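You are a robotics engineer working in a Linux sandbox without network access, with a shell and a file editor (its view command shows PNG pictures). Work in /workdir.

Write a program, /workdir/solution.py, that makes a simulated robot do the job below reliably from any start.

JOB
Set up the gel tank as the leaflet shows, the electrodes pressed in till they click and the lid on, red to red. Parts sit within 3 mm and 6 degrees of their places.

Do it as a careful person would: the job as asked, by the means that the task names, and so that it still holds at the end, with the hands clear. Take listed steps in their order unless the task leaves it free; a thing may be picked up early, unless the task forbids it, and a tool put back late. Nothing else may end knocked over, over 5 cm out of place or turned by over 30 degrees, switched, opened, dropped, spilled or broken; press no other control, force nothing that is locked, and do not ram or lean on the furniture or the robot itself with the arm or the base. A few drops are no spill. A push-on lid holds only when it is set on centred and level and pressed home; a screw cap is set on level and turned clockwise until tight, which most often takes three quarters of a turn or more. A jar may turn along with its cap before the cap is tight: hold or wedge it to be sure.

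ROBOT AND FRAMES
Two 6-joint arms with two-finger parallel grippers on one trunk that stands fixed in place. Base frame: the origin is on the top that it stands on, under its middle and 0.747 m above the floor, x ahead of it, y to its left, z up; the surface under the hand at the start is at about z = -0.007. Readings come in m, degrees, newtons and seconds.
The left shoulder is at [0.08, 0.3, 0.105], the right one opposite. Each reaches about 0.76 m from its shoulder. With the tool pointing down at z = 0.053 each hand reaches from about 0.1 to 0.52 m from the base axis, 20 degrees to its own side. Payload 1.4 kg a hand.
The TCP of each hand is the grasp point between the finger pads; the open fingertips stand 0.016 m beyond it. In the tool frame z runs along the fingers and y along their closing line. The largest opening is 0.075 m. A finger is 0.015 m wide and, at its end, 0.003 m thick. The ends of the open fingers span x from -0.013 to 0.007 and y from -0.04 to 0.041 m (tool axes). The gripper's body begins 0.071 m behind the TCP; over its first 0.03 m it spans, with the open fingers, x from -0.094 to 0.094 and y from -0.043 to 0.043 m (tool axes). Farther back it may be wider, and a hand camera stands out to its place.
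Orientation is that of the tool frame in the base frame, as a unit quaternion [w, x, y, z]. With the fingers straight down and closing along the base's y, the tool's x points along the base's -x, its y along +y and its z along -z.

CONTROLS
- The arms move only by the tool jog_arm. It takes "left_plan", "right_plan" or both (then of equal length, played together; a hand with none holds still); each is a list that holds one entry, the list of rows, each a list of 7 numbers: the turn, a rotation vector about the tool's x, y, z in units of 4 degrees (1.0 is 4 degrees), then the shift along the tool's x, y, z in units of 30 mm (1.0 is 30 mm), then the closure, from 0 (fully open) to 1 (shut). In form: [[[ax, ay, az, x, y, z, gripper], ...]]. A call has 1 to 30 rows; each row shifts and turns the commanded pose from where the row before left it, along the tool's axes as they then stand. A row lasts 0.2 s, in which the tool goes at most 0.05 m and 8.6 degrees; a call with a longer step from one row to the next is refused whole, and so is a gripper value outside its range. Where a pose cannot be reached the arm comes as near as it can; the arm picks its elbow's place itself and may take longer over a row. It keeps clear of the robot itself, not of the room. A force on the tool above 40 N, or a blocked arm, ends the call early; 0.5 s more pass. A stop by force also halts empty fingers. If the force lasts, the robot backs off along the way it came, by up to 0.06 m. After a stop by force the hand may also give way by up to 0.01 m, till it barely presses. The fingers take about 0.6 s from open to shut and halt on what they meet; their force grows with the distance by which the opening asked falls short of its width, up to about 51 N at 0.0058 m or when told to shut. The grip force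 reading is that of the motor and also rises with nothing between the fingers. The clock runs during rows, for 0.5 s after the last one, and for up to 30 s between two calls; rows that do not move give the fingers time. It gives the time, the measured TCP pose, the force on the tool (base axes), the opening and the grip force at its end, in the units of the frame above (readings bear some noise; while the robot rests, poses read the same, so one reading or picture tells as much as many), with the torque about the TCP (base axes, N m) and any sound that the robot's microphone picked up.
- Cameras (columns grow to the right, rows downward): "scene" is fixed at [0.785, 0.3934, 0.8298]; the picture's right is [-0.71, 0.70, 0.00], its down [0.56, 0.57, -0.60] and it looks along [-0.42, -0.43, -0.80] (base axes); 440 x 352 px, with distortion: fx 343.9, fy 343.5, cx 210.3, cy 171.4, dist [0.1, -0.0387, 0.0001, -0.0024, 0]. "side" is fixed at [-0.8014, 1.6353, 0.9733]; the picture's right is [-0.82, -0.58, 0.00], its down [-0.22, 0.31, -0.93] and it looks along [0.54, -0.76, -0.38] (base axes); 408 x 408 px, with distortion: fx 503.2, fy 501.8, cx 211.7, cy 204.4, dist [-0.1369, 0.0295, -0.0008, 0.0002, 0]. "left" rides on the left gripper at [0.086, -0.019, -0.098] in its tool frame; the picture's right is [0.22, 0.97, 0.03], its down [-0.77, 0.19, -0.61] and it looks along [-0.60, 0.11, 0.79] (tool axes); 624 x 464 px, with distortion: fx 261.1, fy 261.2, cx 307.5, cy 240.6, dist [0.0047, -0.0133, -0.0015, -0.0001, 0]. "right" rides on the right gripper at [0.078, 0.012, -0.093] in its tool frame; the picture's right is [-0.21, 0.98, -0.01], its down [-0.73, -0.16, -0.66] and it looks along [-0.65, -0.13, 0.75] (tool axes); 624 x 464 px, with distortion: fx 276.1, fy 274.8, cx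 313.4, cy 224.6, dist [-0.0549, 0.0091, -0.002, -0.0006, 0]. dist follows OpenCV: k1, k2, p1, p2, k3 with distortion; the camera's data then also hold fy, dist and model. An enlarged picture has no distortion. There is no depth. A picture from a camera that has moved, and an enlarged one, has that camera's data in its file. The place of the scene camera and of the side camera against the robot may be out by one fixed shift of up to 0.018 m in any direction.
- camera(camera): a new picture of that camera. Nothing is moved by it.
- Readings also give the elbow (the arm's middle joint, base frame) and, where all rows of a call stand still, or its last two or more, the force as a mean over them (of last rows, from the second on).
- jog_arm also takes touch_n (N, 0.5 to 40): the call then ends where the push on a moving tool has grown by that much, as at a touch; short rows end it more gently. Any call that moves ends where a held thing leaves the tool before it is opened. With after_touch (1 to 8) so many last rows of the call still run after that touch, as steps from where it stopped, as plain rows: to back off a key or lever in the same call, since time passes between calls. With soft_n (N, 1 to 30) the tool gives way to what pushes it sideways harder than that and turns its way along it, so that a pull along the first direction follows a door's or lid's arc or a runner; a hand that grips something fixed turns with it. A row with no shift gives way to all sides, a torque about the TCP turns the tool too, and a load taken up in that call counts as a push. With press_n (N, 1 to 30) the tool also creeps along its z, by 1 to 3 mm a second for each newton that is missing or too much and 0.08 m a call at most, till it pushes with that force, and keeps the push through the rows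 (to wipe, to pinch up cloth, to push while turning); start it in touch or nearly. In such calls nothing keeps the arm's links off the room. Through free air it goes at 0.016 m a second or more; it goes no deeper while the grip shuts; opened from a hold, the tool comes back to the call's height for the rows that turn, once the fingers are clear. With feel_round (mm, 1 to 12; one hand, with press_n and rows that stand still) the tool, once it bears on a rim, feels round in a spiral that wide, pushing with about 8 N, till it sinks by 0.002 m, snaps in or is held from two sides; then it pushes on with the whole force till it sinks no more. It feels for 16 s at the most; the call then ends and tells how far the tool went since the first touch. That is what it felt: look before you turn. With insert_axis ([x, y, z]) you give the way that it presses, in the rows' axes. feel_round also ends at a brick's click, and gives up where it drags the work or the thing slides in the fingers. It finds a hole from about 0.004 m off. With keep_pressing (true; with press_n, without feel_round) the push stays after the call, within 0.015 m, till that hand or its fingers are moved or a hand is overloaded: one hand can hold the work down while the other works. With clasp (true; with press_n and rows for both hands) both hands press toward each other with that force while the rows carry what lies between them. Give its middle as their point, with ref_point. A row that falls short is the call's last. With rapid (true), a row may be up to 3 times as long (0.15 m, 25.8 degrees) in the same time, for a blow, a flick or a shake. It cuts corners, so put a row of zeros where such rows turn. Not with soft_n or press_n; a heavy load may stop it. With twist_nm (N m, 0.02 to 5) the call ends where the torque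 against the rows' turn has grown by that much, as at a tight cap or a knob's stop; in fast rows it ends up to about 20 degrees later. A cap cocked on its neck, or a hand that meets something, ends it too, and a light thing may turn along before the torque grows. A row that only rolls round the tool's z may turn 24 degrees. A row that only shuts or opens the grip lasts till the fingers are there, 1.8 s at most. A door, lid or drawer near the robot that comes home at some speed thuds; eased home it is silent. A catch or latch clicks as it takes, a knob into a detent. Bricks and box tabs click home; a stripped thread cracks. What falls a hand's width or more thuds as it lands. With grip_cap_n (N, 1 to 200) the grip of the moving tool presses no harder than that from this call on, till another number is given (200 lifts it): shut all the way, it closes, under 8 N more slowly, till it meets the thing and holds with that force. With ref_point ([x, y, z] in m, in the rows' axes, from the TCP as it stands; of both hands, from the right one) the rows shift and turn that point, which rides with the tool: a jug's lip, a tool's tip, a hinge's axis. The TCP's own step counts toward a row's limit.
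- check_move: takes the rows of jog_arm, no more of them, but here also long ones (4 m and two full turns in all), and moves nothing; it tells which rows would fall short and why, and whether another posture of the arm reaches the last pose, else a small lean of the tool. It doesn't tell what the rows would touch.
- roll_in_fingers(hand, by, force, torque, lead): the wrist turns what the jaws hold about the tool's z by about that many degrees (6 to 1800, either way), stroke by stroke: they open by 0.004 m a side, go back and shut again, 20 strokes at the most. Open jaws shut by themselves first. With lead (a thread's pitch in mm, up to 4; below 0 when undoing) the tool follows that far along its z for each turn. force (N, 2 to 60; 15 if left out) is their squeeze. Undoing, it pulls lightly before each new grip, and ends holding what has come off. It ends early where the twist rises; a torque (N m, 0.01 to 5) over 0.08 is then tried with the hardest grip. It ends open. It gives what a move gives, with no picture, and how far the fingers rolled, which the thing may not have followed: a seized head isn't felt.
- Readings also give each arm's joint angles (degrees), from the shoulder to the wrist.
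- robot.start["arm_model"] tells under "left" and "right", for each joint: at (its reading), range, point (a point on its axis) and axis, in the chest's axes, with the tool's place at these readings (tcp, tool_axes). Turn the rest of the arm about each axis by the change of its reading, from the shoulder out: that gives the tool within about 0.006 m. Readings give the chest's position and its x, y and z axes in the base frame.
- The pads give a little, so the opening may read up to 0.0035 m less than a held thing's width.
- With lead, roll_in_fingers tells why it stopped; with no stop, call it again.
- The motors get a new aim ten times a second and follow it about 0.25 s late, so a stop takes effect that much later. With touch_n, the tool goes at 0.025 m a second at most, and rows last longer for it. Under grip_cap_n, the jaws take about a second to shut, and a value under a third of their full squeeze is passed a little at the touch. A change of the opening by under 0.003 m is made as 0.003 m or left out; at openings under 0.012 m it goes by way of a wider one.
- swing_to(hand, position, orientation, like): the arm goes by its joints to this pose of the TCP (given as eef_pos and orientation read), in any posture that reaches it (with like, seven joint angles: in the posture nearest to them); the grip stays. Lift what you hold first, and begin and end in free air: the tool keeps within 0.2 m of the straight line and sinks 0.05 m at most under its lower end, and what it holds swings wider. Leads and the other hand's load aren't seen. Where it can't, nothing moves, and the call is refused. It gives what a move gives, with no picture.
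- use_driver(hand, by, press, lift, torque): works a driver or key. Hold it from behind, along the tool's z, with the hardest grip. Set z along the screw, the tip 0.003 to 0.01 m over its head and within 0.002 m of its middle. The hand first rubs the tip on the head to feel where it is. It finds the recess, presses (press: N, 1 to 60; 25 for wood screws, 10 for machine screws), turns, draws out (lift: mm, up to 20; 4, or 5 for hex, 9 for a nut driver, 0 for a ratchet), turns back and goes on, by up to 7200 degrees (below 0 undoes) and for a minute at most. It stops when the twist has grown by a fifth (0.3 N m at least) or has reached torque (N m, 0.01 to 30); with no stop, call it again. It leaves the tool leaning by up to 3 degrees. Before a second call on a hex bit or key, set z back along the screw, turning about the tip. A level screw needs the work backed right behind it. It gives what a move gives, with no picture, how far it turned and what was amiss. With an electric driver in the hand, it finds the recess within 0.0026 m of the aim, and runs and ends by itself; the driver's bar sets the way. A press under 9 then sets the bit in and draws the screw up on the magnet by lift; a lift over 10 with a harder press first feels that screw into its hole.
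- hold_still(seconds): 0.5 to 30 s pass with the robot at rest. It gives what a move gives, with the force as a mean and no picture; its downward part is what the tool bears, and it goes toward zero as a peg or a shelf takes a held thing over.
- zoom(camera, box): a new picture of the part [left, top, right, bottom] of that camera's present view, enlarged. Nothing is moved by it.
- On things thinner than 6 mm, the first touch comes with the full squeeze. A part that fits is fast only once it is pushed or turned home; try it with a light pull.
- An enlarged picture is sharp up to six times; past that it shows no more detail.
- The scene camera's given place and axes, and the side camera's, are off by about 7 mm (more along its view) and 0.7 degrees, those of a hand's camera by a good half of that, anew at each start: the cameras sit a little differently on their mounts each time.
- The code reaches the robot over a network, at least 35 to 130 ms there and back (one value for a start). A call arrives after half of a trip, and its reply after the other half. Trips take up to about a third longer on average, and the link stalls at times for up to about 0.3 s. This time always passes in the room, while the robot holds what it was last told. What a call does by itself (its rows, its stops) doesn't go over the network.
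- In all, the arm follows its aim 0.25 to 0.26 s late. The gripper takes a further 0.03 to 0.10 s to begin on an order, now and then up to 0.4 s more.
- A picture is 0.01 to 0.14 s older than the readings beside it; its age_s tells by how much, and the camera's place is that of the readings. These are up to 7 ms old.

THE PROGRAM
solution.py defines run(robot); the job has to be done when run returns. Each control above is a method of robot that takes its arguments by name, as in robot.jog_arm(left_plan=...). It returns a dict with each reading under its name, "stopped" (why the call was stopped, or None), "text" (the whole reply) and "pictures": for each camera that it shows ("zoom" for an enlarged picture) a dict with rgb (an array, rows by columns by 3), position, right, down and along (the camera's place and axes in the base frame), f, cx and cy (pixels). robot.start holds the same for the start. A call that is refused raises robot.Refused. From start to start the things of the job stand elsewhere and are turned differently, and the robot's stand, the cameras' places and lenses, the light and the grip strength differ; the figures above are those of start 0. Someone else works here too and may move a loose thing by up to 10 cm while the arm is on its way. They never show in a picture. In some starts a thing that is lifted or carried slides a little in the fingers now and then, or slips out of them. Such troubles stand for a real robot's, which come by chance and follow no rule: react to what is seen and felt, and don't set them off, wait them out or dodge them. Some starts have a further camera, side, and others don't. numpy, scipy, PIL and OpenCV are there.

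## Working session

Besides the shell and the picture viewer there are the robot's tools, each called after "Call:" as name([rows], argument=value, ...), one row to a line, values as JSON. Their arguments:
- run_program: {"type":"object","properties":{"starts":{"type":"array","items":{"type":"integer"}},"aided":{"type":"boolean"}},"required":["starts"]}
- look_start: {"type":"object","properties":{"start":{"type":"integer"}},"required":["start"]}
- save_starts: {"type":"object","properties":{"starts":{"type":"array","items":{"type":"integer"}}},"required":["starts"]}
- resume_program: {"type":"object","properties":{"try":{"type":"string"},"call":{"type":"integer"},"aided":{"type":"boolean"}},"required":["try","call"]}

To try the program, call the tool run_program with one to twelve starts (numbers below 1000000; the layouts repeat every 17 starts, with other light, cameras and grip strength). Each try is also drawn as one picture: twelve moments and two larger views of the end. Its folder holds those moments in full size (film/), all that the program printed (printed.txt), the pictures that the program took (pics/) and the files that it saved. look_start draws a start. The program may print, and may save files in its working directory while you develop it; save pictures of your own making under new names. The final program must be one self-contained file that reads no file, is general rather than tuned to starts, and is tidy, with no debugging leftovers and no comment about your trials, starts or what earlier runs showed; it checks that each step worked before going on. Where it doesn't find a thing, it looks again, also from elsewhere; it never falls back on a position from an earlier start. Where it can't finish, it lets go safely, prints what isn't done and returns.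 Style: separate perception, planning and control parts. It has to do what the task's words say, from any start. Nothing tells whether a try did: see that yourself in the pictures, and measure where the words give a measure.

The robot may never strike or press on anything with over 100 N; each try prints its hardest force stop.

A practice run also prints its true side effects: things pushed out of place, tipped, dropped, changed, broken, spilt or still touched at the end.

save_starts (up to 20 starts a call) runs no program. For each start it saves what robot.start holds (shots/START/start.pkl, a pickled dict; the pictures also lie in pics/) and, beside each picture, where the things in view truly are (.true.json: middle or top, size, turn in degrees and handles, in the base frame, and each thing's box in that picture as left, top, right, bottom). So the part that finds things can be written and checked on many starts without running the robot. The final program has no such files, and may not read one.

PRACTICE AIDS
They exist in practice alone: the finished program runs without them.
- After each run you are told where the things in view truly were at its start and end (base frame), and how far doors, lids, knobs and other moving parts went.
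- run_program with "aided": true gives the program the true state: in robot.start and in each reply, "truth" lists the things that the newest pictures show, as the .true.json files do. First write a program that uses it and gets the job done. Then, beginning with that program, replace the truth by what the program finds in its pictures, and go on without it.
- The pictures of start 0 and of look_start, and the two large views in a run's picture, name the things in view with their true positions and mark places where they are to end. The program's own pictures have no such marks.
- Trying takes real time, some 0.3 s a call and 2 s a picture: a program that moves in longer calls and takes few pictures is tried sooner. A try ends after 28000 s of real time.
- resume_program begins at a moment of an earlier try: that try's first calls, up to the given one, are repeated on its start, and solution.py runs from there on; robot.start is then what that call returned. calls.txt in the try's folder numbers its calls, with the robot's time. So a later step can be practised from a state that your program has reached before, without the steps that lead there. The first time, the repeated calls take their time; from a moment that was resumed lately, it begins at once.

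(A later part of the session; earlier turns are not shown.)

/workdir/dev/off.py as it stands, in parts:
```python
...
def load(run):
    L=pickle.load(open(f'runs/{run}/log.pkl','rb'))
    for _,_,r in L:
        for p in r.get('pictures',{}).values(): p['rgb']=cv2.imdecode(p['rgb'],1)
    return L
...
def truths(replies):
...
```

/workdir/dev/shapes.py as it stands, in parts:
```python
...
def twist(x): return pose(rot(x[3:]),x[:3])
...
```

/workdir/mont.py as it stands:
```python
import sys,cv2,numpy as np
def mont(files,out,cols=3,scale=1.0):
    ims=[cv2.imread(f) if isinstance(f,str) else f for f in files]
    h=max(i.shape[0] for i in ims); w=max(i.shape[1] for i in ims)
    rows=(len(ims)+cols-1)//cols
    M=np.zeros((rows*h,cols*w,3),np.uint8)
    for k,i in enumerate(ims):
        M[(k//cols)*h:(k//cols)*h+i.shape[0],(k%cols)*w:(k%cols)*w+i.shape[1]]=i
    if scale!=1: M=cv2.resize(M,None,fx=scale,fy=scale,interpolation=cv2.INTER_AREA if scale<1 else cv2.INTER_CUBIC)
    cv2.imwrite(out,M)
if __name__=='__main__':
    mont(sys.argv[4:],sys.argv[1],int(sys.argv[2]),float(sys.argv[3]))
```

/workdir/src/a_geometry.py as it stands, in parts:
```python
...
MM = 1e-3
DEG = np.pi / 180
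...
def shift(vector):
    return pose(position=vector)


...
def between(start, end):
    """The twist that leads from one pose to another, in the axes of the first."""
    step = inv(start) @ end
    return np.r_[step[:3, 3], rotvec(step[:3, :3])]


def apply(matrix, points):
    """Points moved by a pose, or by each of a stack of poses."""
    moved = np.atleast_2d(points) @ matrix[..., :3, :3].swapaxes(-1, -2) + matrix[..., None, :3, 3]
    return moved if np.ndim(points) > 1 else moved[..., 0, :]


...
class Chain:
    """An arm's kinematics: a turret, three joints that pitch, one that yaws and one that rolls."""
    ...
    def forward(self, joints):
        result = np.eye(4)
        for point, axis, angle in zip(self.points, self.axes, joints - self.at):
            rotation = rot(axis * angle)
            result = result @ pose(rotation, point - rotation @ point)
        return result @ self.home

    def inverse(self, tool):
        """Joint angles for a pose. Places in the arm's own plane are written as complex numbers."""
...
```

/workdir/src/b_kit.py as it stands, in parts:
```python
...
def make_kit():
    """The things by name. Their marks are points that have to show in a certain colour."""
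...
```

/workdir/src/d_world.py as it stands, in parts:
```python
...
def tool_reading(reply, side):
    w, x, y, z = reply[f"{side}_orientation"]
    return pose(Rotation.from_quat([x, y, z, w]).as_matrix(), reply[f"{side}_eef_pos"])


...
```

```bash
cd /workdir && cat src/f_planning.py src/g_control.py dev/trace.py dev/logger.py dev/off.py build.sh
```

```text
# ==================================================================================================
# Planning
# ==================================================================================================

FINGERTIP = 15 * MM
SAFE_MARGIN = 3 * DEG
CARRY_HEIGHT = 100 * MM
HALF_TURN = turn(np.pi * Z)


@dataclass
class Step:
    """A part, its seat in the tank's axes (millimetres), the height over the seat at which it may
    first touch (millimetres), and the push that takes it home (newtons)."""

    thing: Thing
    seat: tuple
    entry: float
    push: float = 0


def assembly_steps(things, combs):
    """The leaflet's steps, given the combs' colours from the black end to the red end."""
    return [
        Step(things["red electrode"], (91.8, 0, 13.5), 37, 28),
        Step(things["black electrode"], (-91.8, 0, 13.5), 37, 28),
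        Step(things["tray"], (0, 0, 25.6), 25),
        Step(things["first gate"], (-57.6, 0, 25.6), 25),
        Step(things["second gate"], (57.6, 0, 25.6), 25),
        *[Step(things[f"{colour} comb"], (x, 0, 31), 11) for colour, x in zip(combs, (-30, 0, 30))],
        Step(things["lid"], (0, 0, 43.8), 11, 28),
    ]


@dataclass
class Grip:
    """A hand, the tool's pose in the part's axes, the tab it takes, and the opening to come with."""

    hand: Hand
    tool: np.ndarray
    tab: Tab
    opening: float = 0


def raised(place, height):
    return shift(height * Z) @ place


def pointing_down(position, heading):
    return shift(position) @ turn(heading * Z) @ turn(np.pi * Y)


def within_reach(hand, tool):
    """The pose, leant outwards as little as the arm needs to reach it; None if nothing helps."""
    axis = unit(np.cross(tool[:3, 3] - hand.chain.foot, Z))
    for lean in np.arange(0, 46, 1.5) * DEG:
        leant = pose(rot(axis * lean) @ tool[:3, :3], tool[:3, 3])
        if hand.margin(leant) > SAFE_MARGIN:
            return leant
    return None


def straight_line(start, end, step, angle=5 * DEG):
    """Poses along the straight way, without the start."""
    change = between(start, end)
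    count = int(max(norm(change[:3]) / step, norm(change[3:]) / angle)) + 1
    return [start @ twist(change * (i + 1) / count) for i in range(count)]


class Planner:
    """Chooses grips, viewpoints and ways from what the world holds."""

    def __init__(self, world):
        self.world = world

    def seat(self, step, turned=False):
        place = self.world.place(self.world.tank) @ shift(np.array(step.seat) * MM * self.world.scale)
        return place @ HALF_TURN if turned else place

    def seats(self, step):
        return [self.seat(step, turned) for turned in (False, True)[:1 + step.thing.reversible]]

    def grips(self, thing):
        """Every way to take a part by a tab, with what it costs to lean or to grip off centre."""
        for tab, way in itertools.product(thing.tabs, BOTH):
            level = np.transpose([np.cross(way * tab.closing, -Z), way * tab.closing, -Z])
            for slide, lean in itertools.product(tab.slides, range(-30, 31, 6)):
                tips = (tab.top + slide * level[:, 0] - tab.depth * Z) * MM * self.world.scale
                tool = pose(level @ rot(lean * DEG * Y), tips) @ shift((2 * MM, 0, -FINGERTIP))
                for hand in self.world.hands.values():
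                    yield Grip(hand, tool, tab), (lean / 15) ** 2 + abs(slide) / 16

    def room(self, grip, thing, tool, opening):
        """The least distance between the hand in this pose and the table or the other things."""
        world = self.world
        camera = apply(world.belief[grip.hand.mount], block(22, 22, (-25, 2)) * MM)
        fingers = finger_shape(round(opening / MM)).samples.point
        points = apply(tool, np.r_[fingers, PALM.samples.point, camera])
        gaps = [other.shape.gaps(apply(inv(world.place(other)), points) / world.scale).min()
                for other in world.known() if other is not thing]
        return min([points[:, 2].min() - world.table + 3 * MM, *gaps])

    def fit_opening(self, grip, thing, place):
        """Sets the opening that leaves the fingers the most leeway, and returns that leeway."""
        def leeway(gap):
            return min(gap, self.room(grip, thing, place @ grip.tool, grip.tab.thickness * MM + 2 * gap))
        best, gap = max((leeway(gap), gap) for gap in np.array([3, 4, 5, 7]) * MM)
        grip.opening = grip.tab.thickness * MM + 2 * gap
        return best

    @staticmethod
    def strain(grip, place, rise):
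        """What it costs the arm to hold the part here and straight above; infinite out of reach."""
        margin = min(grip.hand.margin(raised(place, height) @ grip.tool) for height in (0, rise))
        distance = norm(place[:3, 3] - grip.hand.chain.foot)
        return (8 * DEG / margin) ** 2 + 2 * distance if margin > SAFE_MARGIN else np.inf

    def transfer(self, thing, start, goals, rise):
        """The best grip to take a part at start and set it at one of the goals, with that goal's index."""
        options = []
        for grip, cost in self.grips(thing):
            cost += self.strain(grip, start, 30 * MM)
            if np.isfinite(cost):
                options += [(cost + self.strain(grip, goal, rise), grip, k) for k, goal in enumerate(goals)]
        best, choice = np.inf, None
        for cost, grip, k in sorted(options, key=lambda option: option[0]):
            if cost >= best:
                break
            leeway = min(self.fit_opening(grip, thing, start),
                         self.room(grip, thing, goals[k] @ grip.tool, grip.opening) + 3 * MM)
            cost += (6 * MM / (leeway + MM)) ** 2 if leeway > -.5 * MM else np.inf
            if cost < best:
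                best, choice = cost, (grip, k)
        return choice

    def lowest_point(self, hand, tool):
        """The height of the lowest point of the fingers and their load in this pose."""
        world = self.world
        load = [world.corners(thing, world.belief[thing]) for thing in world.known() if thing.holder is hand]
        return apply(tool, np.concatenate([hand.fingers().corners, *load]))[:, 2].min()

    def aloft(self, hand, tool):
        """A reachable pose over this one in which the hand and its load clear the whole kit."""
        for _ in range(3):
            lift = max(0, self.world.table + CARRY_HEIGHT - self.lowest_point(hand, tool))
            higher = within_reach(hand, raised(tool, lift))
            tool = tool if higher is None else higher
        return tool

    def way(self, hand, goal):
        """Poses that lead up, across in an arc of the joints, and down to the goal."""
        start = hand.tool()
        first, last = self.aloft(hand, start), self.aloft(hand, goal)
        joints, change = hand.joints_for(first), hand.joints_for(last) - hand.joints_for(first)
        count = int(max(abs(change[:3]).max() / (3.5 * DEG), abs(change[3:]).max() / (5.5 * DEG))) + 1
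        arc = []
        for share in np.arange(1, count + 1) / count:
            shares = [np.sin(share * np.pi / 2)] * 5 + [share ** 1.5] if abs(change[5]) > 2 else share
            arc.append(self.aloft(hand, hand.tool(joints + change * shares)))
        poses = straight_line(start, first, 20 * MM) + arc + straight_line(last, goal, 20 * MM)
        return [tool for tool in poses[:-1] if hand.margin(tool) > 0] + [goal]

    def viewpoint(self, hand, spot, turned=0):
        """A pose from which the hand's camera looks down on a spot of the table; None if too far."""
        offset = np.r_[spot[:2], 0] - hand.chain.foot
        position = hand.chain.foot + unit(offset) * np.clip(norm(offset) + .02, .2, .45)
        if norm(offset) > .62:
            return None
        return within_reach(hand, pointing_down(position + (self.world.table + .125) * Z,
                                                bearing(offset) / 2 + turned))

    def parking(self, hand):
        """A pose out of the other arm's way, high over the table."""
        return within_reach(hand, pointing_down(hand.chain.foot + (.2, 0, .2), 0))


# ==================================================================================================
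# Control
# ==================================================================================================

class Setback(Exception):
    """A step went wrong in a way that another try may mend."""


class Arm:
    """Moves one arm to true poses. The command is led beyond the joints' friction in the way that
    each has to turn; whatever else keeps the joints off their command is learnt as a bias."""

    FRICTION = np.radians([.22, .22, .28, .2, .25, .25])
    WIDEST = 75 * MM

    def __init__(self, robot, hand):
        self.robot, self.hand = robot, hand
        self.aim = hand.joints
        self.lead, self.bias = np.zeros(6), np.zeros(6)
        self.closure = 0.
        self.reply = robot.start

    def _rows(self, aims):
        rows, at = [], self.hand.chain.forward(self.aim)
        for aim in aims:
            for tool in straight_line(at, self.hand.chain.forward(aim), 45 * MM, 8 * DEG):
                step, at = between(at, tool), tool
                rows.append([*step[3:] / (4 * DEG), *step[:3] / (30 * MM), self.closure])
        return np.array(rows).tolist()

    def _play(self, aims, **options):
        """Commands these joint angles in turn, and tells why the arm stopped early, if it did."""
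        rows, self.aim = self._rows(aims), aims[-1]
        for first in range(0, len(rows), 30):
            self.reply = self.robot.jog_arm(**{f"{self.hand.side}_plan": [rows[first:first + 30]]}, **options)
            self.hand.take_reading(self.reply)
            if self.reply["stopped"] or "press_n" in options:
                self.aim = self.hand.joints
                break
        return self.reply["stopped"]

    def follow(self, poses, touching=False, **options):
        aims, at = [], self.hand.joints
        for joints in map(self.hand.joints_for, poses):
            self.lead = np.clip(self.lead + 3 * (joints - at), -self.FRICTION, self.FRICTION)
            aims.append(joints + self.lead + self.bias)
            at = joints
        stopped = self._play(aims + aims[-1:], **options)
        lag = self.aim - self.hand.joints
        self.lead = np.clip(lag - self.bias, -self.FRICTION, self.FRICTION)
        if stopped and not touching:
            raise Setback(f"the {self.hand.side} arm was stopped: {stopped}")
        if not touching:
            self.bias = np.clip(lag - self.lead, -3 * DEG, 3 * DEG)
            self.aim = self.hand.joints + self.lead + self.bias
        return stopped

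    def glide(self, goal, step=12 * MM, **options):
        return self.follow(straight_line(self.hand.tool(), goal, step), **options)

    def is_at(self, goal, tolerance):
        """Whether the tool is within the tolerance sideways, and nearly so in height and angle."""
        error = between(goal, self.hand.tool())
        sideways = goal[:3, :3] @ (error[:3] + np.cross(error[3:], 30 * MM * Z))
        return norm(sideways * [1, 1, .35]) < tolerance and norm(error[3:]) * 70 * MM < tolerance

    def settle(self, goal, tolerance=.6 * MM):
        for _ in range(6):
            if self.is_at(goal, tolerance):
                break
            self.glide(goal)

    def set_opening(self, opening):
        self.closure = float(np.clip(1 - opening / self.WIDEST, 0, 1))
        self._play([self.aim] * 3)

    def press(self, force, seconds, **options):
        """Pushes straight down."""
        axis = (-self.hand.chain.forward(self.aim)[:3, :3].T @ rot(np.zeros(3)) @ Z).tolist()
        axis = (-self.hand.tool()[2, :3]).tolist()
        self._play([self.aim] * round(seconds / .2), press_n=force, insert_axis=axis, **options)


class Assembly:
    """Carries out the steps, looking before and after each move that matters."""

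    SURVEY = {"right": [(.28, -.15), (.34, -.36), (.45, -.3), (.4, -.48), (.26, -.42)],
              "left": [(.28, .06), (.27, -.07), (.35, .05)]}

    def __init__(self, robot):
        self.robot = robot
        self.world = World(robot.start)
        self.planner = Planner(self.world)
        self.arms = {hand: Arm(robot, hand) for hand in self.world.hands.values()}
        self.parked = set()

    def park(self, hand):
        if hand not in self.parked:
            self.arms[hand].follow(self.planner.way(hand, self.planner.parking(hand)))
            self.parked.add(hand)

    def travel(self, hand, goal):
        for other in self.arms:
            if other is not hand:
                self.park(other)
        self.parked.discard(hand)
        self.arms[hand].follow(self.planner.way(hand, goal))

    def look(self, hand):
        """Takes a picture, follows the known things in it and seeks the others."""
        world = self.world
        self.picture = picture = Picture(self.robot.camera(camera=hand.side)["pictures"][hand.side])
        seen = set()
        for thing in world.things.values():
            if thing.sightings and world.track(hand, picture, thing):
                seen.add(thing)
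            elif thing.sightings == 1 and world.exposure(hand, picture, thing) > .7:
                world.forget(thing)
            if not thing.sightings and world.detect(hand, picture, thing):
                seen.add(thing)
        return seen

    def look_closely(self, hand, *things):
        """Enlarges the part of the last picture that shows these things; returns those it finds."""
        world, whole = self.world, self.picture
        boxes = np.concatenate([world.box(hand, whole, thing) for thing in things])
        low, high = np.clip([boxes.min(0) - 10, boxes.max(0) + 10], 0, whole.size)
        half = np.minimum(max((high - low) / whole.size, default=0), 1) * whole.size / 2
        half = np.maximum(half, whole.size / 8)
        middle = np.clip((low + high) / 2, half, whole.size - half)
        box = np.r_[middle - half, middle + half].astype(int).tolist()
        picture = Picture(self.robot.zoom(camera=hand.side, box=box)["pictures"]["zoom"], whole.white)
        return {thing for thing in things if world.track(hand, picture, thing)}

    def survey(self):
        for side, spots in self.SURVEY.items():
            hand = self.world.hands[side]
            for spot in spots:
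                self.travel(hand, self.planner.viewpoint(hand, spot))
                self.look(hand)

    def take(self, thing, grip):
        world, hand, arm = self.world, grip.hand, self.arms[grip.hand]
        arm.closure = 1 - grip.opening / arm.WIDEST
        self.travel(hand, self.planner.aloft(hand, world.place(thing) @ grip.tool @ shift(40 * MM * Y)))
        self.look(hand)
        self.look_closely(hand, thing)
        arm.glide(self.planner.aloft(hand, world.place(thing) @ grip.tool))
        arm.settle(raised(world.place(thing), 28 * MM) @ grip.tool, 1.5 * MM)
        self.look(hand)
        self.look_closely(hand, thing)
        arm.settle(raised(world.place(thing), (grip.tab.depth + 3) * MM) @ grip.tool)
        arm.settle(world.place(thing) @ grip.tool, MM)
        arm.set_opening(0)
        world.hand_over(thing, hand, spread(1.5, 2))
        arm.glide(raised(hand.tool(), 30 * MM), 8 * MM)
        self.look(hand)
        self.look_closely(hand, thing)

    def seat(self, step, grip, turned):
        world, hand, arm, thing = self.world, grip.hand, self.arms[grip.hand], step.thing

        def above(height):
            return raised(self.planner.seat(step, turned), height * MM) @ inv(world.belief[thing])
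        self.travel(hand, self.planner.aloft(hand, above(step.entry)))
        world.belief.loosen(thing, spread(.5, 1))
        self.look(hand)
        arm.settle(above(step.entry + 8), 1.5 * MM)
        for _ in range(3):
            self.look(hand)
            self.look_closely(hand, thing, world.tank)
            if arm.is_at(above(step.entry + 3), .7 * MM):
                break
            arm.settle(above(step.entry + 3))
        arm.glide(above(-2), 4 * MM, touching=True, touch_n=8)
        self.look(hand)
        if step.push:
            arm.press(step.push, 2)
        world.belief.loosen(world.tank, spread((1.5, 1.5, 0), (0, 0, .7)))
        world.hand_over(thing, world.tank, spread(1.5, 1.5))
        arm.set_opening((grip.tab.thickness + 9) * MM)
        arm.glide(raised(hand.tool(), 35 * MM))
        self.look(hand)
        self.look_closely(hand, thing, world.tank)

    def run(self):
        self.survey()
        for step in assembly_steps(self.world.things, list(TEETH)):
            grip, turned = self.planner.transfer(step.thing, self.world.place(step.thing), self.planner.seats(step), (step.entry + 8) * MM)
            self.take(step.thing, grip)
            self.seat(step, grip, turned)
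        for hand in self.arms:
            self.park(hand)


def run(robot):
    Assembly(robot).run()


# ---- development trace ----
_TF=open('trace.txt','w')
def _p(*a): print(len(_L.log)-1,*a,file=_TF,flush=True)
_U=np.array([1e3]*3+[57.3]*3)
def _wrap(cls,name,after=None,before=None):
    f=getattr(cls,name,None)
    if f is None: return
    def g(*a,**k):
        if before: before(*a,**k)
        try: r=f(*a,**k)
        except Exception as e:
            _p('  !',name,repr(e)); raise
        if after: after(r,*a,**k)
        return r
    setattr(cls,name,g)
_Q=[]; _SNAP={}
def _conv(r,s,*a):
    th=[x for x in a if isinstance(x,Thing)][0]; fit=[x for x in a if isinstance(x,Fit)]
    if fit: _Q.append((th.name,fit[0].quality,fit[0].extent))
_wrap(World,'convincing',_conv)
_E={}
def _inn(s,h,th,fit,*a,**k): _E[th.name]=(fit.pull-between(fit.place,s.seen_from(h,th)))*_U
_wrap(World,'take_in',before=_inn)
def _looked(tag):
    def f(r,s,hand,*a,**k):
        best={}
        for n,q,e in _Q: best[n]=max(best.get(n,(0,0)),(q,e))
        _Q.clear(); ok={t.name for t in r}; W=s.world
        _p('  ',tag,hand.side[0],' '.join(f"{n[:5].strip()}{'+' if n in ok else '-'}{q:.2f}/{e:.0f}"+(f"({norm(_E[n][:3]):.1f},{norm(_E[n][3:]):.1f})" if n in _E else '') for n,(q,e) in best.items())); _E.clear()
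        _SNAP[len(_L.log)-1]=dict(side=hand.side,things={t.name:W.seen_from(hand,t) for t in W.known()},places={t.name:W.place(t) for t in W.known()},mount=W.belief[hand.mount],opening=hand.opening,scale=W.scale,tool=hand.tool(),joints=hand.joints,ok=ok)
        _pickle.dump(_SNAP,open('snap.pkl','wb'))
    return f
_wrap(Assembly,'look',_looked('look')); _wrap(Assembly,'look_closely',_looked('zoom'))
def _extra(s): return {k:v for k,v in s.reply.items() if not k.startswith(('left_','right_','chest')) and k not in('t','text','pictures','truth') and v}
def _followed(r,s,poses,*a,**k):
    e=np.kron(np.eye(2),poses[-1][:3,:3])@between(poses[-1],s.hand.tool())*_U
    _p('  move',s.hand.side[0],len(poses),(poses[-1][:3,3]*1e3).round(0),'err',e.round(1),'f',s.reply[s.hand.side+'_wrist_force'],k or '',_extra(s) or '')
_wrap(Arm,'follow',_followed)
_wrap(Arm,'press',lambda r,s,*a,**k:_p('  press',a,k,(s.hand.tool()[:3,3]*1e3).round(1),'f',s.reply[s.hand.side+'_wrist_force'],_extra(s)))
_wrap(Arm,'set_opening',lambda r,s,*a,**k:_p('  grip',s.hand.opening,s.reply[s.hand.side+'_grip_force'],(s.hand.tool()[:3,3]*1e3).round(1),'f',s.reply[s.hand.side+'_wrist_force'],_extra(s) or ''))
_wrap(Assembly,'take',before=lambda s,th,g,*a,**k:_p('TAKE',th.name,g.hand.side,'lean %.0f'%np.degrees(np.arcsin(g.tool[2,0])),'open %.0f'%(g.opening*1e3),(s.world.place(th)[:3,3]*1e3).round(0)),
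      after=lambda r,s,th,g,*a,**k:th.holder is g.hand and _p('  in hand',(between(inv(g.tool),s.world.belief[th])*_U).round(1)))
def _seated(r,s,step,*a,**k):
    if step.thing.sightings: _p('SEATED',step.thing.name,min((between(T,s.world.place(step.thing))*_U for T in s.planner.seats(step)),key=lambda e:abs(e[5])).round(1),'scale %.3f'%s.world.scale)
_wrap(Assembly,'seat',_seated)


# ---- development harness ----
import pickle as _pickle, time as _time, traceback as _tb
np.set_printoptions(suppress=True, linewidth=200)
class _Logged:
    def __init__(s, robot): s._r=robot; s.start=robot.start; s.Refused=robot.Refused; s.log=[('start',{},robot.start)]
    def __getattr__(s, name):
        f=getattr(s._r,name)
        def call(**kw):
            r=f(**kw); s.log.append((name,kw,r)); return r
        return call
_run=run
def run(robot):
    global _L
    _L=_Logged(robot); t=_time.process_time()
    try: _run(_L)
    except Exception: print(_tb.format_exc()[-1500:])
    finally:
        for _,_,r in _L.log:
            for p in r.get('pictures',{}).values(): p['rgb']=cv2.imencode('.png',p['rgb'])[1]
        _pickle.dump(_L.log,open('log.pkl','wb'))
        print('calls',len(_L.log),'cpu %.0f'%(_time.process_time()-t))
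import sys,glob,pickle,time,json; sys.path[:0]=['dev','.']
for f in sorted(glob.glob('src/*.py')): exec(compile(open(f).read(),f,'exec'))
np.set_printoptions(suppress=True,linewidth=200)
from mont import mont
def load(run):
    L=pickle.load(open(f'runs/{run}/log.pkl','rb'))
    for _,_,r in L:
        for p in r.get('pictures',{}).values(): p['rgb']=cv2.imdecode(p['rgb'],1)
    return L
NAMES={'gel tank':'tank','gel tray':'tray','gel tank lid':'lid','casting gate':'gate','red electrode':'red electrode','black electrode':'black electrode',**{f'{c} gel comb':f'{c} comb' for c in('blue','green','orange')}}
def truths(replies):
    out={}
    for r in replies:
        new={}
        for t in r.get('truth') or []:
            if t['name'] in NAMES: new.setdefault(NAMES[t['name']],[]).append(t)
        for k,v in new.items():
            if len(v)>=len(out.get(k,[])): out[k]=v
    return out
def error(W,th,TT):
    T=W.place(th); c=apply(T,(th.shape.high*Z)/2*W.scale); ts=TT.get('gate' if 'gate' in th.name else th.name)
    if not ts: return np.full(4,np.nan)
    t=min(ts,key=lambda t:norm(c-t['centre'])); m=180 if th.reversible else 360
    return np.r_[(c-t['centre'])*1e3,(np.degrees(bearing(T[:3,0]))-t['yaw']+m/2)%m-m/2]
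def overlay(W,hand,P,z=1,things=None):
    im=cv2.resize(P.rgb[...,::-1],None,fx=z,fy=z,interpolation=cv2.INTER_CUBIC)
    tool=inv(W.belief[hand.mount])
    for o in [Outline(P,th.shape,W.seen_from(hand,th),W.screens(hand,P,th)) for th in things or W.known()]+[Outline(P,hand.fingers(),tool,[])]:
        for u,a in zip(o.pixels,o.along):
            p=(u+.5)*z-.5; cv2.line(im,tuple(((p-a*1.)*16).astype(int)),tuple(((p+a*1.)*16).astype(int)),(255,0,255),1,cv2.LINE_AA,4)
    return im
def crop_fit(P,shape,T,others=(),size=460,label=''):
    o=Outline(P,shape,T,others); o.search(3); s,_=o.matcher(.8)(np.zeros(len(o.weight)))
    lo=np.maximum(o.pixels.min(0)-6,0).astype(int); hi=np.minimum(o.pixels.max(0)+6,P.size).astype(int); z=size/(hi-lo).max()
    im=cv2.resize(P.rgb[lo[1]:hi[1],lo[0]:hi[0],::-1],None,fx=z,fy=z,interpolation=cv2.INTER_CUBIC)
    for u,a,v,w in zip(o.pixels,o.along,s,o.weight):
        p=(u-lo+.5)*z-.5; a=a*(.5+3*w); cv2.line(im,tuple(((p-a)*16).astype(int)),tuple(((p+a)*16).astype(int)),(0,255,255) if v>.3 else (255,0,255),1,cv2.LINE_AA,4)
    cv2.putText(im,label+' %.2f/%d'%(s@o.weight/o.weight.sum(),o.weight.sum()),(3,15),0,.5,(0,0,255),2)
    return im
#!/bin/sh
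# ./build.sh [final]
cd /workdir; cat src/*.py > solution.py
[ "$1" = final ] || cat dev/trace.py dev/logger.py >> solution.py
python3 -m py_compile solution.py
```

```bash
cd /workdir && grep -E "TAKE|SEATED|press|grip|touch|in hand" runs/010_start24/trace.txt | sed -e "s/\"[a-z]* joints allow[^]]*\]//" -e "s/'stops so far[^}]*}//" | cut -c1-220 | sed -n 8,50p
```

```text
55 TAKE black electrode left lean -12 open 24 [264. 124.   5.]
69   grip 0.0089 53.4 [259.6 122.7  55.6] f [1.7, -0.9, 0.0] {, 
72   in hand [-0.1  0.  -0.6 -0.  -0.1 -0. ]
93   move l 11 [273. -36.  64.] err [-0.4 -0.4  5.2 -0.3 -0.1 -0.2] f [-0.4, -1.1, 0.4] {'touching': True, 'touch_n': 8} {'stopped': "stopped in row 12 (left hand): the force on the tool changed by as much as was asked; 
95   press (28, 2) {} [270.7 -36.3  65.9] f [1.1, -0.7, 21.0] {, 'heard': 'snap', 
96   grip 0.0192 0.2 [273.1 -40.6  61.5] f [-0.2, 0.5, 15.5] {, 
99 SEATED black electrode [ 1.4  1.7  1.9 -1.6 -1.3  2.5] scale 0.966
99 TAKE tray right lean -6 open 18 [ 469. -299.    0.]
117   grip 0.0027 54.4 [ 432.7 -286.6   48.1] f [0.0, 0.1, 0.8] {, 
120   in hand [ 0.4 -0.6 -0.5 -0.6 -0.3 -0.1]
131   move r 8 [ 243. -143.   67.] err [-0.  -0.3  2.9 -0.1 -0.  -0.1] f [0.3, 1.1, 3.7] {'touching': True, 'touch_n': 8} {, 
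133   grip 0.0127 0.0 [ 243.6 -142.6   70.1] f [0.6, -0.3, 1.2] {, 
136 SEATED tray [ 0.2  0.6  0.7 -0.  -0.  -0.2] scale 0.966
136 TAKE first gate right lean -6 open 20 [ 416. -373.    1.]
148   grip 0.0049 53.6 [ 413.7 -375.1   43.9] f [-1.2, 0.2, 1.2] {, 
151   in hand [-0.5 -0.7  2.  -0.3 -0.2 -0.2]
164   move r 8 [275. -69.  66.] err [ 0.6 -0.3  3.4  0.1  0.1 -0.4] f [1.6, -0.1, 3.3] {'touching': True, 'touch_n': 8} {, 
166   grip 0.0149 0.1 [274.8 -69.9  68. ] f [-0.3, 0.1, 1.0] {, 
169 SEATED first gate [-4.1  0.1  1.6  0.4 -4.  -0.7] scale 0.966
169 TAKE second gate right lean -6 open 20 [ 406. -420.    1.]
184   grip 0.0051 54.0 [ 403.5 -420.3   43.5] f [1.0, -1.1, 1.3] {, 
187   in hand [ 0.3  0.6  2.4  0.5  0.3 -0.3]
200   move r 8 [ 279. -181.   65.] err [-0.3 -0.   3.5  0.1 -0.2 -0.1] f [-0.6, 0.1, 3.9] {'touching': True, 'touch_n': 8} {, 
202   grip 0.0151 0.0 [ 278.6 -180.9   66.5] f [-0.5, 0.3, 0.8] {, 
205 SEATED second gate [ 0.2 -0.1  2.6 -0.9  1.   0.2] scale 0.965
205 TAKE blue comb right lean 0 open 18 [ 283. -391.    7.]
220   grip 0.003 53.3 [ 280.7 -391.4   46.1] f [-0.1, 0.0, 0.3] {, 
223   in hand [0.4 0.2 2.  0.1 0.2 0. ]
233   move r 4 [277. -96.  67.] err [-0.3  0.1  4.3  0.1 -0.1 -0. ] f [1.1, -1.2, 5.1] {'touching': True, 'touch_n': 8} {, 
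235   grip 0.013 0.1 [276.9 -95.6  71. ] f [0.5, 1.1, 0.9] {, 
238 SEATED blue comb [-0.2 -0.6  1.5 -0.4  0.2  0. ] scale 0.965
238 TAKE green comb right lean 0 open 18 [ 279. -304.    7.]
251   grip 0.003 53.8 [ 277.5 -304.7   46.3] f [0.2, 1.0, 1.6] {, 
254   in hand [ 0.4  0.3  2.2 -0.1  0.3 -0.2]
264   move r 4 [ 278. -126.   67.] err [-0.2 -0.   4.5  0.4 -0.5 -0. ] f [0.7, 0.6, 6.7] {'touching': True, 'touch_n': 8} {, 
266   grip 0.013 0.1 [ 278.5 -125.3   70.3] f [-0.2, -0.9, 0.8] {, 
269 SEATED green comb [-0.4 -0.9  2.2 -0.7  0.2  0. ] scale 0.966
269 TAKE orange comb right lean 0 open 18 [ 281. -348.    7.]
280   grip 0.003 54.1 [ 279.3 -347.8   46. ] f [0.3, -0.9, 1.6] {, 
283   in hand [ 0.5  0.3  2.3 -0.4  0.2  0. ]
297   move r 4 [ 280. -155.   67.] err [-0.8  0.7  5.2 -0.1  0.2 -0. ] f [2.0, 0.1, 6.8] {'touching': True, 'touch_n': 8} {, 
299   grip 0.013 0.0 [ 279.5 -153.6   69.5] f [0.6, 0.5, 1.5] {, 
302 SEATED orange comb [-0.2  1.1  2.4  0.5  0.3 -0.5] scale 0.966
```

```bash
cd /workdir && export OMP_NUM_THREADS=1; cat > tmp/a.py <<'E'
exec(open('dev/off.py').read())
L=load('010_start24')
for i in (49,51,52,93,95,96,97):
    n,k,r=L[i]
    print(i,n,{a:b for a,b in k.items() if 'plan' not in a}); 
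    side='right' if i<60 else 'left'
    other='left' if i<60 else 'right'
    print('\n'.join(l for l in r['text'].split('\n') if not l.startswith((other,'chest')) and 'elbow' not in l))
E
python3 tmp/a.py; cat runs/010_start24/printed.txt | tail -20; ls runs/010_start24
```

```text
49 jog_arm {'touch_n': 8}
t: 76.6
right_eef_pos: [0.2789, -0.2097, 0.0698]
right_orientation: [0.07, -0.043, 0.997, 0.011]
right_wrist_force: [0.5, 0.9, 1.0]
right_ft_torque: [-0.05, 0.05, -0.01]
right_width: 0.0089
right_grip_force: 54.2
right_joint angles: [20.5, -4.6, 0.0, 120.8, 55.8, 91.3, 15.4]
right joints allow a turn about the tool's z of: [110.0, -140.0]
stopped in row 12 (right hand): the force on the tool changed by as much as was asked; the commanded pose now lies on the row's line, as far along as the tool got
51 jog_arm {'press_n': 28, 'insert_axis': [0.08437474104594747, -0.009858753069302298, 0.9963853210788223]}
t: 79.5
right_eef_pos: [0.2789, -0.2094, 0.0668]
right_orientation: [0.078, -0.043, 0.996, 0.015]
right_wrist_force: [-0.7, -0.7, 27.0]
right_mean force: [-0.21, -0.36, 20.01]
right_ft_torque: [-0.33, 0.4, 0.0]
right_width: 0.0089
right_grip_force: 54.0
right_joint angles: [20.5, -5.4, 0.0, 122.3, 54.1, 91.2, 15.5]
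right joints allow a turn about the tool's z of: [110.0, -140.0]
heard: snap
52 jog_arm {}
t: 80.3
right_eef_pos: [0.2818, -0.2048, 0.0606]
right_orientation: [0.078, -0.042, 0.996, 0.022]
right_wrist_force: [0.3, 0.4, -0.3]
right_mean force: [-0.78, 0.29, 22.25]
right_ft_torque: [-0.02, 0.06, 0.04]
right_width: 0.0189
right_grip_force: 0.1
right_joint angles: [20.6, -4.4, 0.0, 122.8, 52.3, 90.4, 15.8]
right joints allow a turn about the tool's z of: [100.0, -140.0]
stops so far: 1, the hardest at 51 N
stopped in row 1 (right hand): the force on the tool passed its limit at 51 N (the readings are from after the stop); the commanded pose is now the measured one
93 jog_arm {'touch_n': 8}
t: 121.2
left_eef_pos: [0.2776, -0.0248, 0.067]
left_orientation: [0.083, 0.0, 0.996, 0.018]
left_wrist_force: [-0.4, -1.1, 0.4]
left_ft_torque: [0.02, 0.03, 0.01]
left_width: 0.0089
left_grip_force: 54.2
left_joint angles: [54.8, 29.2, 0.0, 79.9, 67.1, 99.0, 54.5]
left joints allow a turn about the tool's z of: [180.0, -60.0]
stops so far: 1, the hardest at 51 N
stopped in row 12 (left hand): the force on the tool changed by as much as was asked; the commanded pose now lies on the row's line, as far along as the tool got
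95 jog_arm {'press_n': 28, 'insert_axis': [0.1944629512141409, 0.004985847038319394, 0.9808971923368913]}
t: 124.0
left_eef_pos: [0.276, -0.0253, 0.0632]
left_orientation: [0.098, 0.002, 0.995, -0.004]
left_wrist_force: [1.1, -0.7, 21.0]
left_mean force: [1.44, -2.0, 15.88]
left_ft_torque: [0.81, 0.39, 0.02]
left_width: 0.0092
left_grip_force: 54.4
left_joint angles: [55.0, 26.2, 0.0, 85.2, 61.7, 98.8, 54.2]
left joints allow a turn about the tool's z of: [180.0, -60.0]
heard: snap
stops so far: 1, the hardest at 51 N
96 jog_arm {}
t: 125.4
left_eef_pos: [0.2784, -0.0296, 0.0586]
left_orientation: [0.098, 0.0, 0.995, -0.013]
left_wrist_force: [-0.2, 0.5, 15.5]
left_mean force: [-0.56, 0.3, 17.11]
left_ft_torque: [0.22, 0.0, 0.1]
left_width: 0.0192
left_grip_force: 0.2
left_joint angles: [54.9, 26.7, 0.0, 85.5, 60.0, 98.4, 54.3]
left joints allow a turn about the tool's z of: [180.0, -60.0]
stops so far: 1, the hardest at 51 N
97 jog_arm {}
t: 126.8
left_eef_pos: [0.2794, -0.0292, 0.0598]
left_orientation: [0.096, -0.004, 0.995, -0.009]
left_wrist_force: [-1.1, 2.5, 0.4]
left_ft_torque: [0.04, -0.02, 0.0]
left_width: 0.0192
left_grip_force: 0.0
left_joint angles: [54.7, 27.1, 0.0, 84.7, 60.9, 98.3, 54.6]
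left joints allow a turn about the tool's z of: [180.0, -60.0]
stops so far: 1, the hardest at 51 N
Traceback (most recent call last):
  File "solution.py", line 1416, in run
    try: _run(_L)
         ~~~~^^^^
  File "solution.py", line 1352, in run
    Assembly(robot).run()
    ~~~~~~~~~~~~~~~~~~~^^
  File "solution.py", line 1344, in run
    grip, turned = self.planner.transfer(step.thing, self.world.place(step.thing), self.planner.seats(step), (step.entry + 8) * MM)
    ^^^^^^^^^^^^
TypeError: cannot unpack non-iterable NoneType object

calls 303 cpu 27
calls.txt
film
film.png
log.pkl
pics
printed.txt
snap.pkl
solution.py
trace.txt
```

```bash
cd /workdir && export OMP_NUM_THREADS=1 && cat > tmp/a.py <<'E'
exec(open('dev/off.py').read())
L=load('010_start24'); st=L[0][2]
def jac(ch,q):
    T=ch.forward(q); J=[]
    for e in np.eye(6)*1e-6:
        d=between(T,ch.forward(q+e))/1e-6; J.append(np.r_[T[:3,:3]@d[:3],T[:3,:3]@d[3:]])
    return np.array(J).T
for side,last,pr in (('right',48,51),('left',92,95)):
    ch=Chain(st['arm_model'][side],np.array(st['chest position']))
    cmd=tool_reading(st,side); A=[];B=[]
    for i,(n,k,r) in enumerate(L[:last+1]):
        if n=='jog_arm' and side+'_plan' in k:
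            for row in k[side+'_plan'][0]:
                cmd=cmd@twist(np.r_[np.array(row[3:6])*.03,np.array(row[:3])*4*DEG])
            q=ch.inverse(tool_reading(r,side)); w=np.r_[r.get(side+'_mean force',r[side+'_wrist_force']),r[side+'_ft_torque']]
            A.append(ch.inverse(cmd)-q); B.append(-jac(ch,q).T@w)
    A=np.array(A);B=np.array(B)
    for j in range(6):
        p=np.polyfit(A[:,j],B[:,j],1); print(side,j,'K',p.round(2),'lag mean/std deg',np.degrees([A[:,j].mean(),A[:,j].std()]).round(2),'corr',np.corrcoef(A[:,j],B[:,j])[0,1].round(2),len(A))
    n,k,r=L[pr]; q=ch.inverse(tool_reading(r,side)); w=np.r_[r[side+'_wrist_force'],r[side+'_ft_torque']]; tau=-jac(ch,q).T@w
    print('tau',tau.round(2))
    for d in (10,20,30,40):
        c=tool_reading(L[pr-2][2],side)@shift(np.array(k['insert_axis'])*d*MM)
        lag=ch.inverse(c)-q; print(d,np.degrees(lag).round(1),(tau/lag).round(0))
E
python3 tmp/a.py
```

```text
right 0 K [-4.21 -0.01] lag mean/std deg [0.07 0.16] corr -0.08 24
right 1 K [-2.78 -0.02] lag mean/std deg [-0.21  0.4 ] corr -0.07 24
right 2 K [6.26 0.03] lag mean/std deg [0.15 0.6 ] corr 0.12 24
right 3 K [-2.54  0.02] lag mean/std deg [-0.04  0.42] corr -0.05 24
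right 4 K [-0.38  0.01] lag mean/std deg [0.07 0.17] corr -0.01 24
right 5 K [ 4.08 -0.01] lag mean/std deg [0.05 0.24] corr 0.32 24
tau [ 0.09  5.33  5.76 -0.82 -0.01  0.04]
10 [ 0.   1.5  0.3 -0.8  0.2  0. ] [ 334.  210. 1005.   62.   -3.  108.]
20 [-0.   2.2  2.  -3.2  0.2 -0. ] [ -991.   138.   167.    15.    -3. -2294.]
30 [-0.   3.1  3.6 -5.6  0.1 -0. ] [-200.  100.   93.    8.   -4.  -99.]
40 [-0.   4.   5.1 -8.1  0.1 -0. ] [-112.   76.   65.    6.   -4.  -51.]
left 0 K [ 4.95 -0.02] lag mean/std deg [0.08 0.22] corr 0.12 28
left 1 K [-13.48  -0.31] lag mean/std deg [-0.75  0.39] corr -0.22 28
left 2 K [22.89 -0.5 ] lag mean/std deg [0.95 0.58] corr 0.31 28
left 3 K [-2.13 -0.06] lag mean/std deg [-0.28  0.31] corr -0.02 28
left 4 K [-8.21 -0.01] lag mean/std deg [-0.15  0.16] corr -0.29 28
left 5 K [2.94 0.01] lag mean/std deg [0.07 0.23] corr 0.15 28
tau [ 0.23  6.94  4.78 -0.51 -0.04  0.1 ]
10 [-0.2  3.2 -3.3  3.2  0.   0.2] [-57. 126. -84.  -9. -41.  23.]
20 [-0.2  3.4 -1.3  1.   0.   0.2] [ -57.  117. -208.  -30.  -41.   23.]
30 [-0.2  3.7  0.5 -1.1  0.   0.2] [-58. 107. 536.  26. -41.  23.]
40 [-0.2  4.1  2.2 -3.3  0.   0.2] [-58.  97. 123.   9. -41.  23.]
```

```bash
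cd /workdir && export OMP_NUM_THREADS=1 && cat > tmp/a.py <<'E'
exec(open('dev/off.py').read())
L=load('010_start24'); S=pickle.load(open('runs/010_start24/snap.pkl','rb')); K=make_kit()
for t in L[301][2]['truth']: print({k:v for k,v in t.items() if k not in('box',)})
for i in (21,26,37,48,55,136,147,151,163,169,187,199,205,223,232,238,245,254,263,269,302):
    if i not in S: i=max(k for k in S if k<i)
    s=S[i]; TT=truths([L[j][2] for j in range(i-1,i+1)]); out=[]
    for n,T in s['places'].items():
        c=apply(T,K[n].shape.high*Z/2*s['scale']); ts=TT.get('gate' if 'gate' in n else n)
        if ts:
            t=min(ts,key=lambda t:norm(c-t['centre'])); out.append(f"{n[:3]}{((c-t['centre'])*1e3).round(1)}")
    print(i,' '.join(out))
E
python3 tmp/a.py
```

```text
{'name': 'gel tray', 'centre': [0.279, -0.125, 0.047], 'size': [0.097, 0.08, 0.043], 'yaw': 92.0, 'tilt': 0, 'foot_top_z': [0.025, 0.068]}
{'name': 'casting gate', 'centre': [0.277, -0.069, 0.048], 'size': [0.006, 0.08, 0.045], 'yaw': 92.0, 'tilt': 0, 'foot_top_z': [0.025, 0.07]}
{'name': 'casting gate', 'centre': [0.281, -0.18, 0.048], 'size': [0.006, 0.08, 0.045], 'yaw': 92.0, 'tilt': 0, 'foot_top_z': [0.025, 0.07]}
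{'name': 'blue gel comb', 'centre': [0.278, -0.097, 0.05], 'size': [0.004, 0.079, 0.039], 'yaw': -88.0, 'tilt': 0, 'foot_top_z': [0.031, 0.07]}
{'name': 'green gel comb', 'centre': [0.28, -0.126, 0.05], 'size': [0.004, 0.079, 0.039], 'yaw': 92.0, 'tilt': 0, 'foot_top_z': [0.031, 0.07]}
{'name': 'orange gel comb', 'centre': [0.28, -0.154, 0.05], 'size': [0.004, 0.079, 0.039], 'yaw': 92.0, 'tilt': 0, 'foot_top_z': [0.031, 0.07]}
{'name': 'gel tank lid', 'centre': [0.371, 0.119, 0.029], 'size': [0.213, 0.101, 0.053], 'yaw': 96.0, 'tilt': 0, 'foot_top_z': [0.002, 0.055]}
{'name': 'black electrode', 'centre': [0.275, -0.037, 0.05], 'size': [0.01, 0.08, 0.07], 'yaw': -88.0, 'tilt': 0, 'foot_top_z': [0.015, 0.085]}
{'name': 'red electrode', 'centre': [0.282, -0.213, 0.049], 'size': [0.01, 0.08, 0.07], 'yaw': 92.0, 'tilt': 0, 'foot_top_z': [0.014, 0.084]}
{'name': 'gel tank', 'centre': [0.279, -0.125, 0.026], 'size': [0.225, 0.109, 0.048], 'yaw': -88.0, 'tilt': 0, 'foot_top_z': [0.002, 0.05]}
{'name': 'gel tank kit board', 'centre': [0.333, -0.123, 0.01], 'size': [0.698, 0.252, 0.031], 'yaw': -88.0, 'tilt': 0, 'foot_top_z': [-0.006, 0.025]}
{'name': 'teal lab t-shirt', 'centre': [0.31, 0.395, 0.04], 'corners': [[0.407, 0.493, 0.009], [0.212, 0.472, -0.001], [0.188, 0.352, 0.016], [0.398, 0.311, 0.063]], 'top_z': 0.136, 'own_corners': [[0.348, 0.494, -0.004], [0.331, 0.462, -0.004], [0.266, 0.49, 0.025], [0.28, 0.489, -0.002]], 'lies_open': 0.13, 'neck': [0.29, 0.336, 0.073]}
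{'name': 'teal sample box left front ear', 'centre': [0.185, -0.273, -0.189], 'handles': [[0.163, -0.283, -0.189]], 'moves': 'turns', 'axis': [-0.04, 1.0, 0.0], 'pivot': [0.213, -0.271, -0.189], 'now': -0.0, 'shut_open': [90.0, 0.0]}
{'name': 'teal sample box', 'centre': [0.276, -0.383, -0.189], 'size': [0.183, 0.123, 0.003], 'yaw': -88.0, 'tilt': 0, 'foot_top_z': [-0.191, -0.188]}
{'name': 'gel tank leaflet', 'centre': [0.602, 0.215, 0.127], 'size': [0.42, 0.193, 0.265], 'yaw': -84.0, 'tilt': 0, 'foot_top_z': [-0.006, 0.26]}
{'name': 'teal sample box front wall', 'centre': [0.191, -0.386, -0.189], 'moves': 'turns', 'axis': [-0.04, 1.0, 0.0], 'pivot': [0.214, -0.386, -0.189], 'now': -0.0, 'shut_open': [90.0, 0.0]}
21 tan[ 1.2  1.  -0.6] tra[ 1.5  1.1 -1.8] lid[ 1.1  1.6 -0.1] red[-0.   1.3  2.3] bla[1.2 1.2 1.3] blu[1.8 0.6 0.9] gre[1.5 0.1 0.8] ora[1.3 0.3 0.6] fir[ 1.8  0.5 -1.7] sec[ 2.   0.2 -2. ]
26 tan[ 1.2  1.  -0.5] tra[ 1.2  1.3 -1.7] lid[1.  1.4 0. ] red[0.2 1.2 2. ] bla[1.1 1.  1.5] blu[1.8 1.  0.8] gre[1.4 0.4 0.8] ora[1.3 0.6 0.6] fir[ 1.6  0.8 -1.8] sec[ 1.9  0.6 -2. ]
37 tan[ 1.4  1.  -0.4] tra[ 1.2  1.5 -1.5] lid[1.1 1.3 0.2] red[1.3 1.5 2.7] bla[1.2 0.9 1.7] blu[1.9 1.2 0.9] gre[1.5 0.6 0.9] ora[1.4 0.8 0.7] fir[ 1.6  1.  -1.6] sec[ 1.9  0.9 -1.9]
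48 tan[ 1.3  1.6 -0.3] tra[ 1.3  1.4 -1.6] lid[1.  1.7 0.6] red[0.7 1.7 2.3] bla[1.2 1.4 1.9] blu[2.1 1.2 0.1] gre[1.5 0.7 0.6] ora[1.3 0.9 0.4] fir[ 1.6  0.9 -1.7] sec[ 1.8  0.8 -1.7]
55 tan[ 1.4  1.7 -0.2] tra[ 1.3  1.5 -1.4] lid[1.  1.7 0.7] red[1.6 1.5 0.8] bla[1.2 1.3 2. ] blu[2.1 1.3 0.1] gre[1.6 0.7 0.7] ora[1.4 1.  0.4] fir[ 1.6  1.  -1.6] sec[ 1.8  1.  -1.5]
136 tan[ 0.4  1.8 -0.5] tra[0.2 1.5 0.8] lid[0.9 1.1 0. ] red[1.2 1.2 0.1] bla[ 0.1  3.  -0.4] blu[1.2 0.6 0.2] gre[0.7 0.  0.7] ora[0.5 0.2 0.5] fir[ 0.5  0.3 -1.5] sec[ 0.6  0.4 -1.3]
143 tan[ 0.5  1.7 -0.6] tra[0.3 1.5 0.7] lid[ 0.9  1.1 -0.2] red[1.3 1.2 0.1] bla[ 0.1  3.  -0.5] blu[1.2 0.5 0.3] gre[ 0.7 -0.1  0.8] ora[0.5 0.2 0.6] fir[ 0.5  0.3 -1.4] sec[ 0.5  0.4 -1.2]
151 tan[ 0.5  1.7 -0.6] tra[0.3 1.5 0.8] lid[ 0.9  1.  -0.2] red[1.3 1.2 0.2] bla[ 0.2  2.9 -0.5] blu[1.3 0.5 0.4] gre[ 0.8 -0.1  0.8] ora[0.6 0.2 0.7] fir[0.2 1.  0.5] sec[ 0.6  0.5 -1.1]
163 tan[ 0.5  1.1 -0.5] tra[0.2 1.3 0.4] lid[ 0.9  0.9 -0.2] red[1.3 0.7 0.2] bla[ 0.2  2.3 -0.4] blu[1.3 0.7 0.6] gre[0.8 0.1 0.9] ora[0.6 0.3 0.7] fir[0.2 1.2 2.2] sec[ 0.4  0.7 -0.9]
169 tan[ 0.6  0.7 -0.5] tra[0.2 1.1 0.4] lid[ 0.9  0.9 -0.2] red[1.4 0.3 0.2] bla[ 0.3  1.9 -0.4] blu[1.3 0.7 0.6] gre[0.8 0.1 0.9] ora[0.7 0.3 0.7] fir[0.2 5.8 1.8] sec[ 0.4  0.7 -0.9]
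187 tan[ 0.6  0.6 -0.5] tra[0.2 0.9 0.4] lid[ 0.9  0.7 -0.4] red[1.4 0.2 0.3] bla[ 0.3  1.8 -0.5] blu[1.3 0.6 0.8] gre[ 0.8 -0.   1.1] ora[0.6 0.2 0.9] fir[0.2 5.7 1.7] sec[1.3 2.2 0.4]
199 tan[ 0.7  0.6 -0.5] tra[0.3 0.9 0.5] lid[ 0.9  0.7 -0.3] red[1.3 0.2 0.4] bla[1.2 1.7 0.2] blu[1.3 0.7 0.8] gre[0.9 0.  1.1] ora[0.7 0.3 0.9] fir[0.3 5.6 1.8] sec[0.7 0.3 1.8]
205 tan[ 0.7  0.6 -0.5] tra[0.2 0.9 0.6] lid[ 0.9  0.7 -0.4] red[1.2 0.3 0.4] bla[1.3 1.7 0.4] blu[1.3 0.6 0.8] gre[ 0.8 -0.   1.1] ora[0.7 0.2 0.9] fir[0.3 5.7 1.8] sec[0.8 0.6 2.5]
223 tan[ 0.4  0.5 -0.6] tra[-0.   0.8  0.5] lid[ 0.7  0.6 -0.5] red[0.9 0.2 0.3] bla[1.  1.6 0.3] blu[0.5 0.9 2.9] gre[ 0.5 -0.1  1. ] ora[0.3 0.2 0.9] fir[0.1 5.6 1.7] sec[1.1 0.2 0.5]
232 tan[ 0.3  0.5 -0.5] tra[-0.1  0.8  0.6] lid[ 0.7  0.5 -0.4] red[0.9 0.2 0.4] bla[1.  1.4 0.5] blu[0.1 1.1 2.3] gre[ 0.5 -0.1  1.1] ora[0.3 0.3 0.9] fir[-0.   5.6  1.7] sec[1.  0.2 0.7]
238 tan[ 0.3  0.6 -0.5] tra[0.8 0.9 0.6] lid[ 0.7  0.6 -0.5] red[0.8 0.4 0.3] bla[1.  1.6 0.5] blu[0.9 1.4 2. ] gre[ 0.4 -0.1  1.1] ora[0.2 0.3 0.9] fir[-0.   5.7  1.7] sec[0.9 0.3 0.6]
245 tan[ 0.3  0.3 -0.5] tra[0.9 0.5 0.5] lid[ 0.8  0.6 -0.5] red[0.8 0.  0.3] bla[1.1 1.2 0.4] blu[1.  1.  1.8] gre[ 0.6 -0.   1.1] ora[0.4 0.3 0.9] fir[0.  5.4 1.7] sec[0.9 0.  0.8]
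254 tan[ 0.3  0.2 -0.5] tra[0.9 0.4 0.5] lid[ 0.8  0.6 -0.4] red[ 0.8 -0.   0.4] bla[1.1 1.2 0.4] blu[1.  0.9 1.8] gre[-0.1  0.3  2.6] ora[0.4 0.3 0.9] fir[0.1 5.3 1.7] sec[ 0.9 -0.   0.7]
263 tan[ 0.3  0.2 -0.5] tra[0.9 0.4 0.5] lid[ 0.8  0.6 -0.5] red[ 0.9 -0.   0.3] bla[1.1 1.1 0.5] blu[1.  0.9 1.8] gre[-0.1  0.9  3.1] ora[0.4 0.3 0.9] fir[0.1 5.3 1.7] sec[ 1.  -0.   0.7]
269 tan[ 0.3  0.3 -0.6] tra[0.8 0.4 0.5] lid[ 0.9  0.6 -0.5] red[0.9 0.  0.3] bla[1.1 1.2 0.5] blu[1.  1.  1.8] gre[0.3 0.9 2.6] ora[0.4 0.2 0.9] fir[-0.   5.4  1.7] sec[0.9 0.  0.7]
302 tan[ 0.3  0.2 -0.5] tra[0.8 0.2 0.6] lid[ 0.9  0.7 -0.6] red[ 0.9 -0.1  0.4] bla[1.2 1.1 0.6] blu[1.1 0.7 1.6] gre[0.4 0.8 1.8] ora[-0.2  0.1  2.8] fir[0.  5.2 1.7] sec[ 0.9 -0.1  0.8]
```

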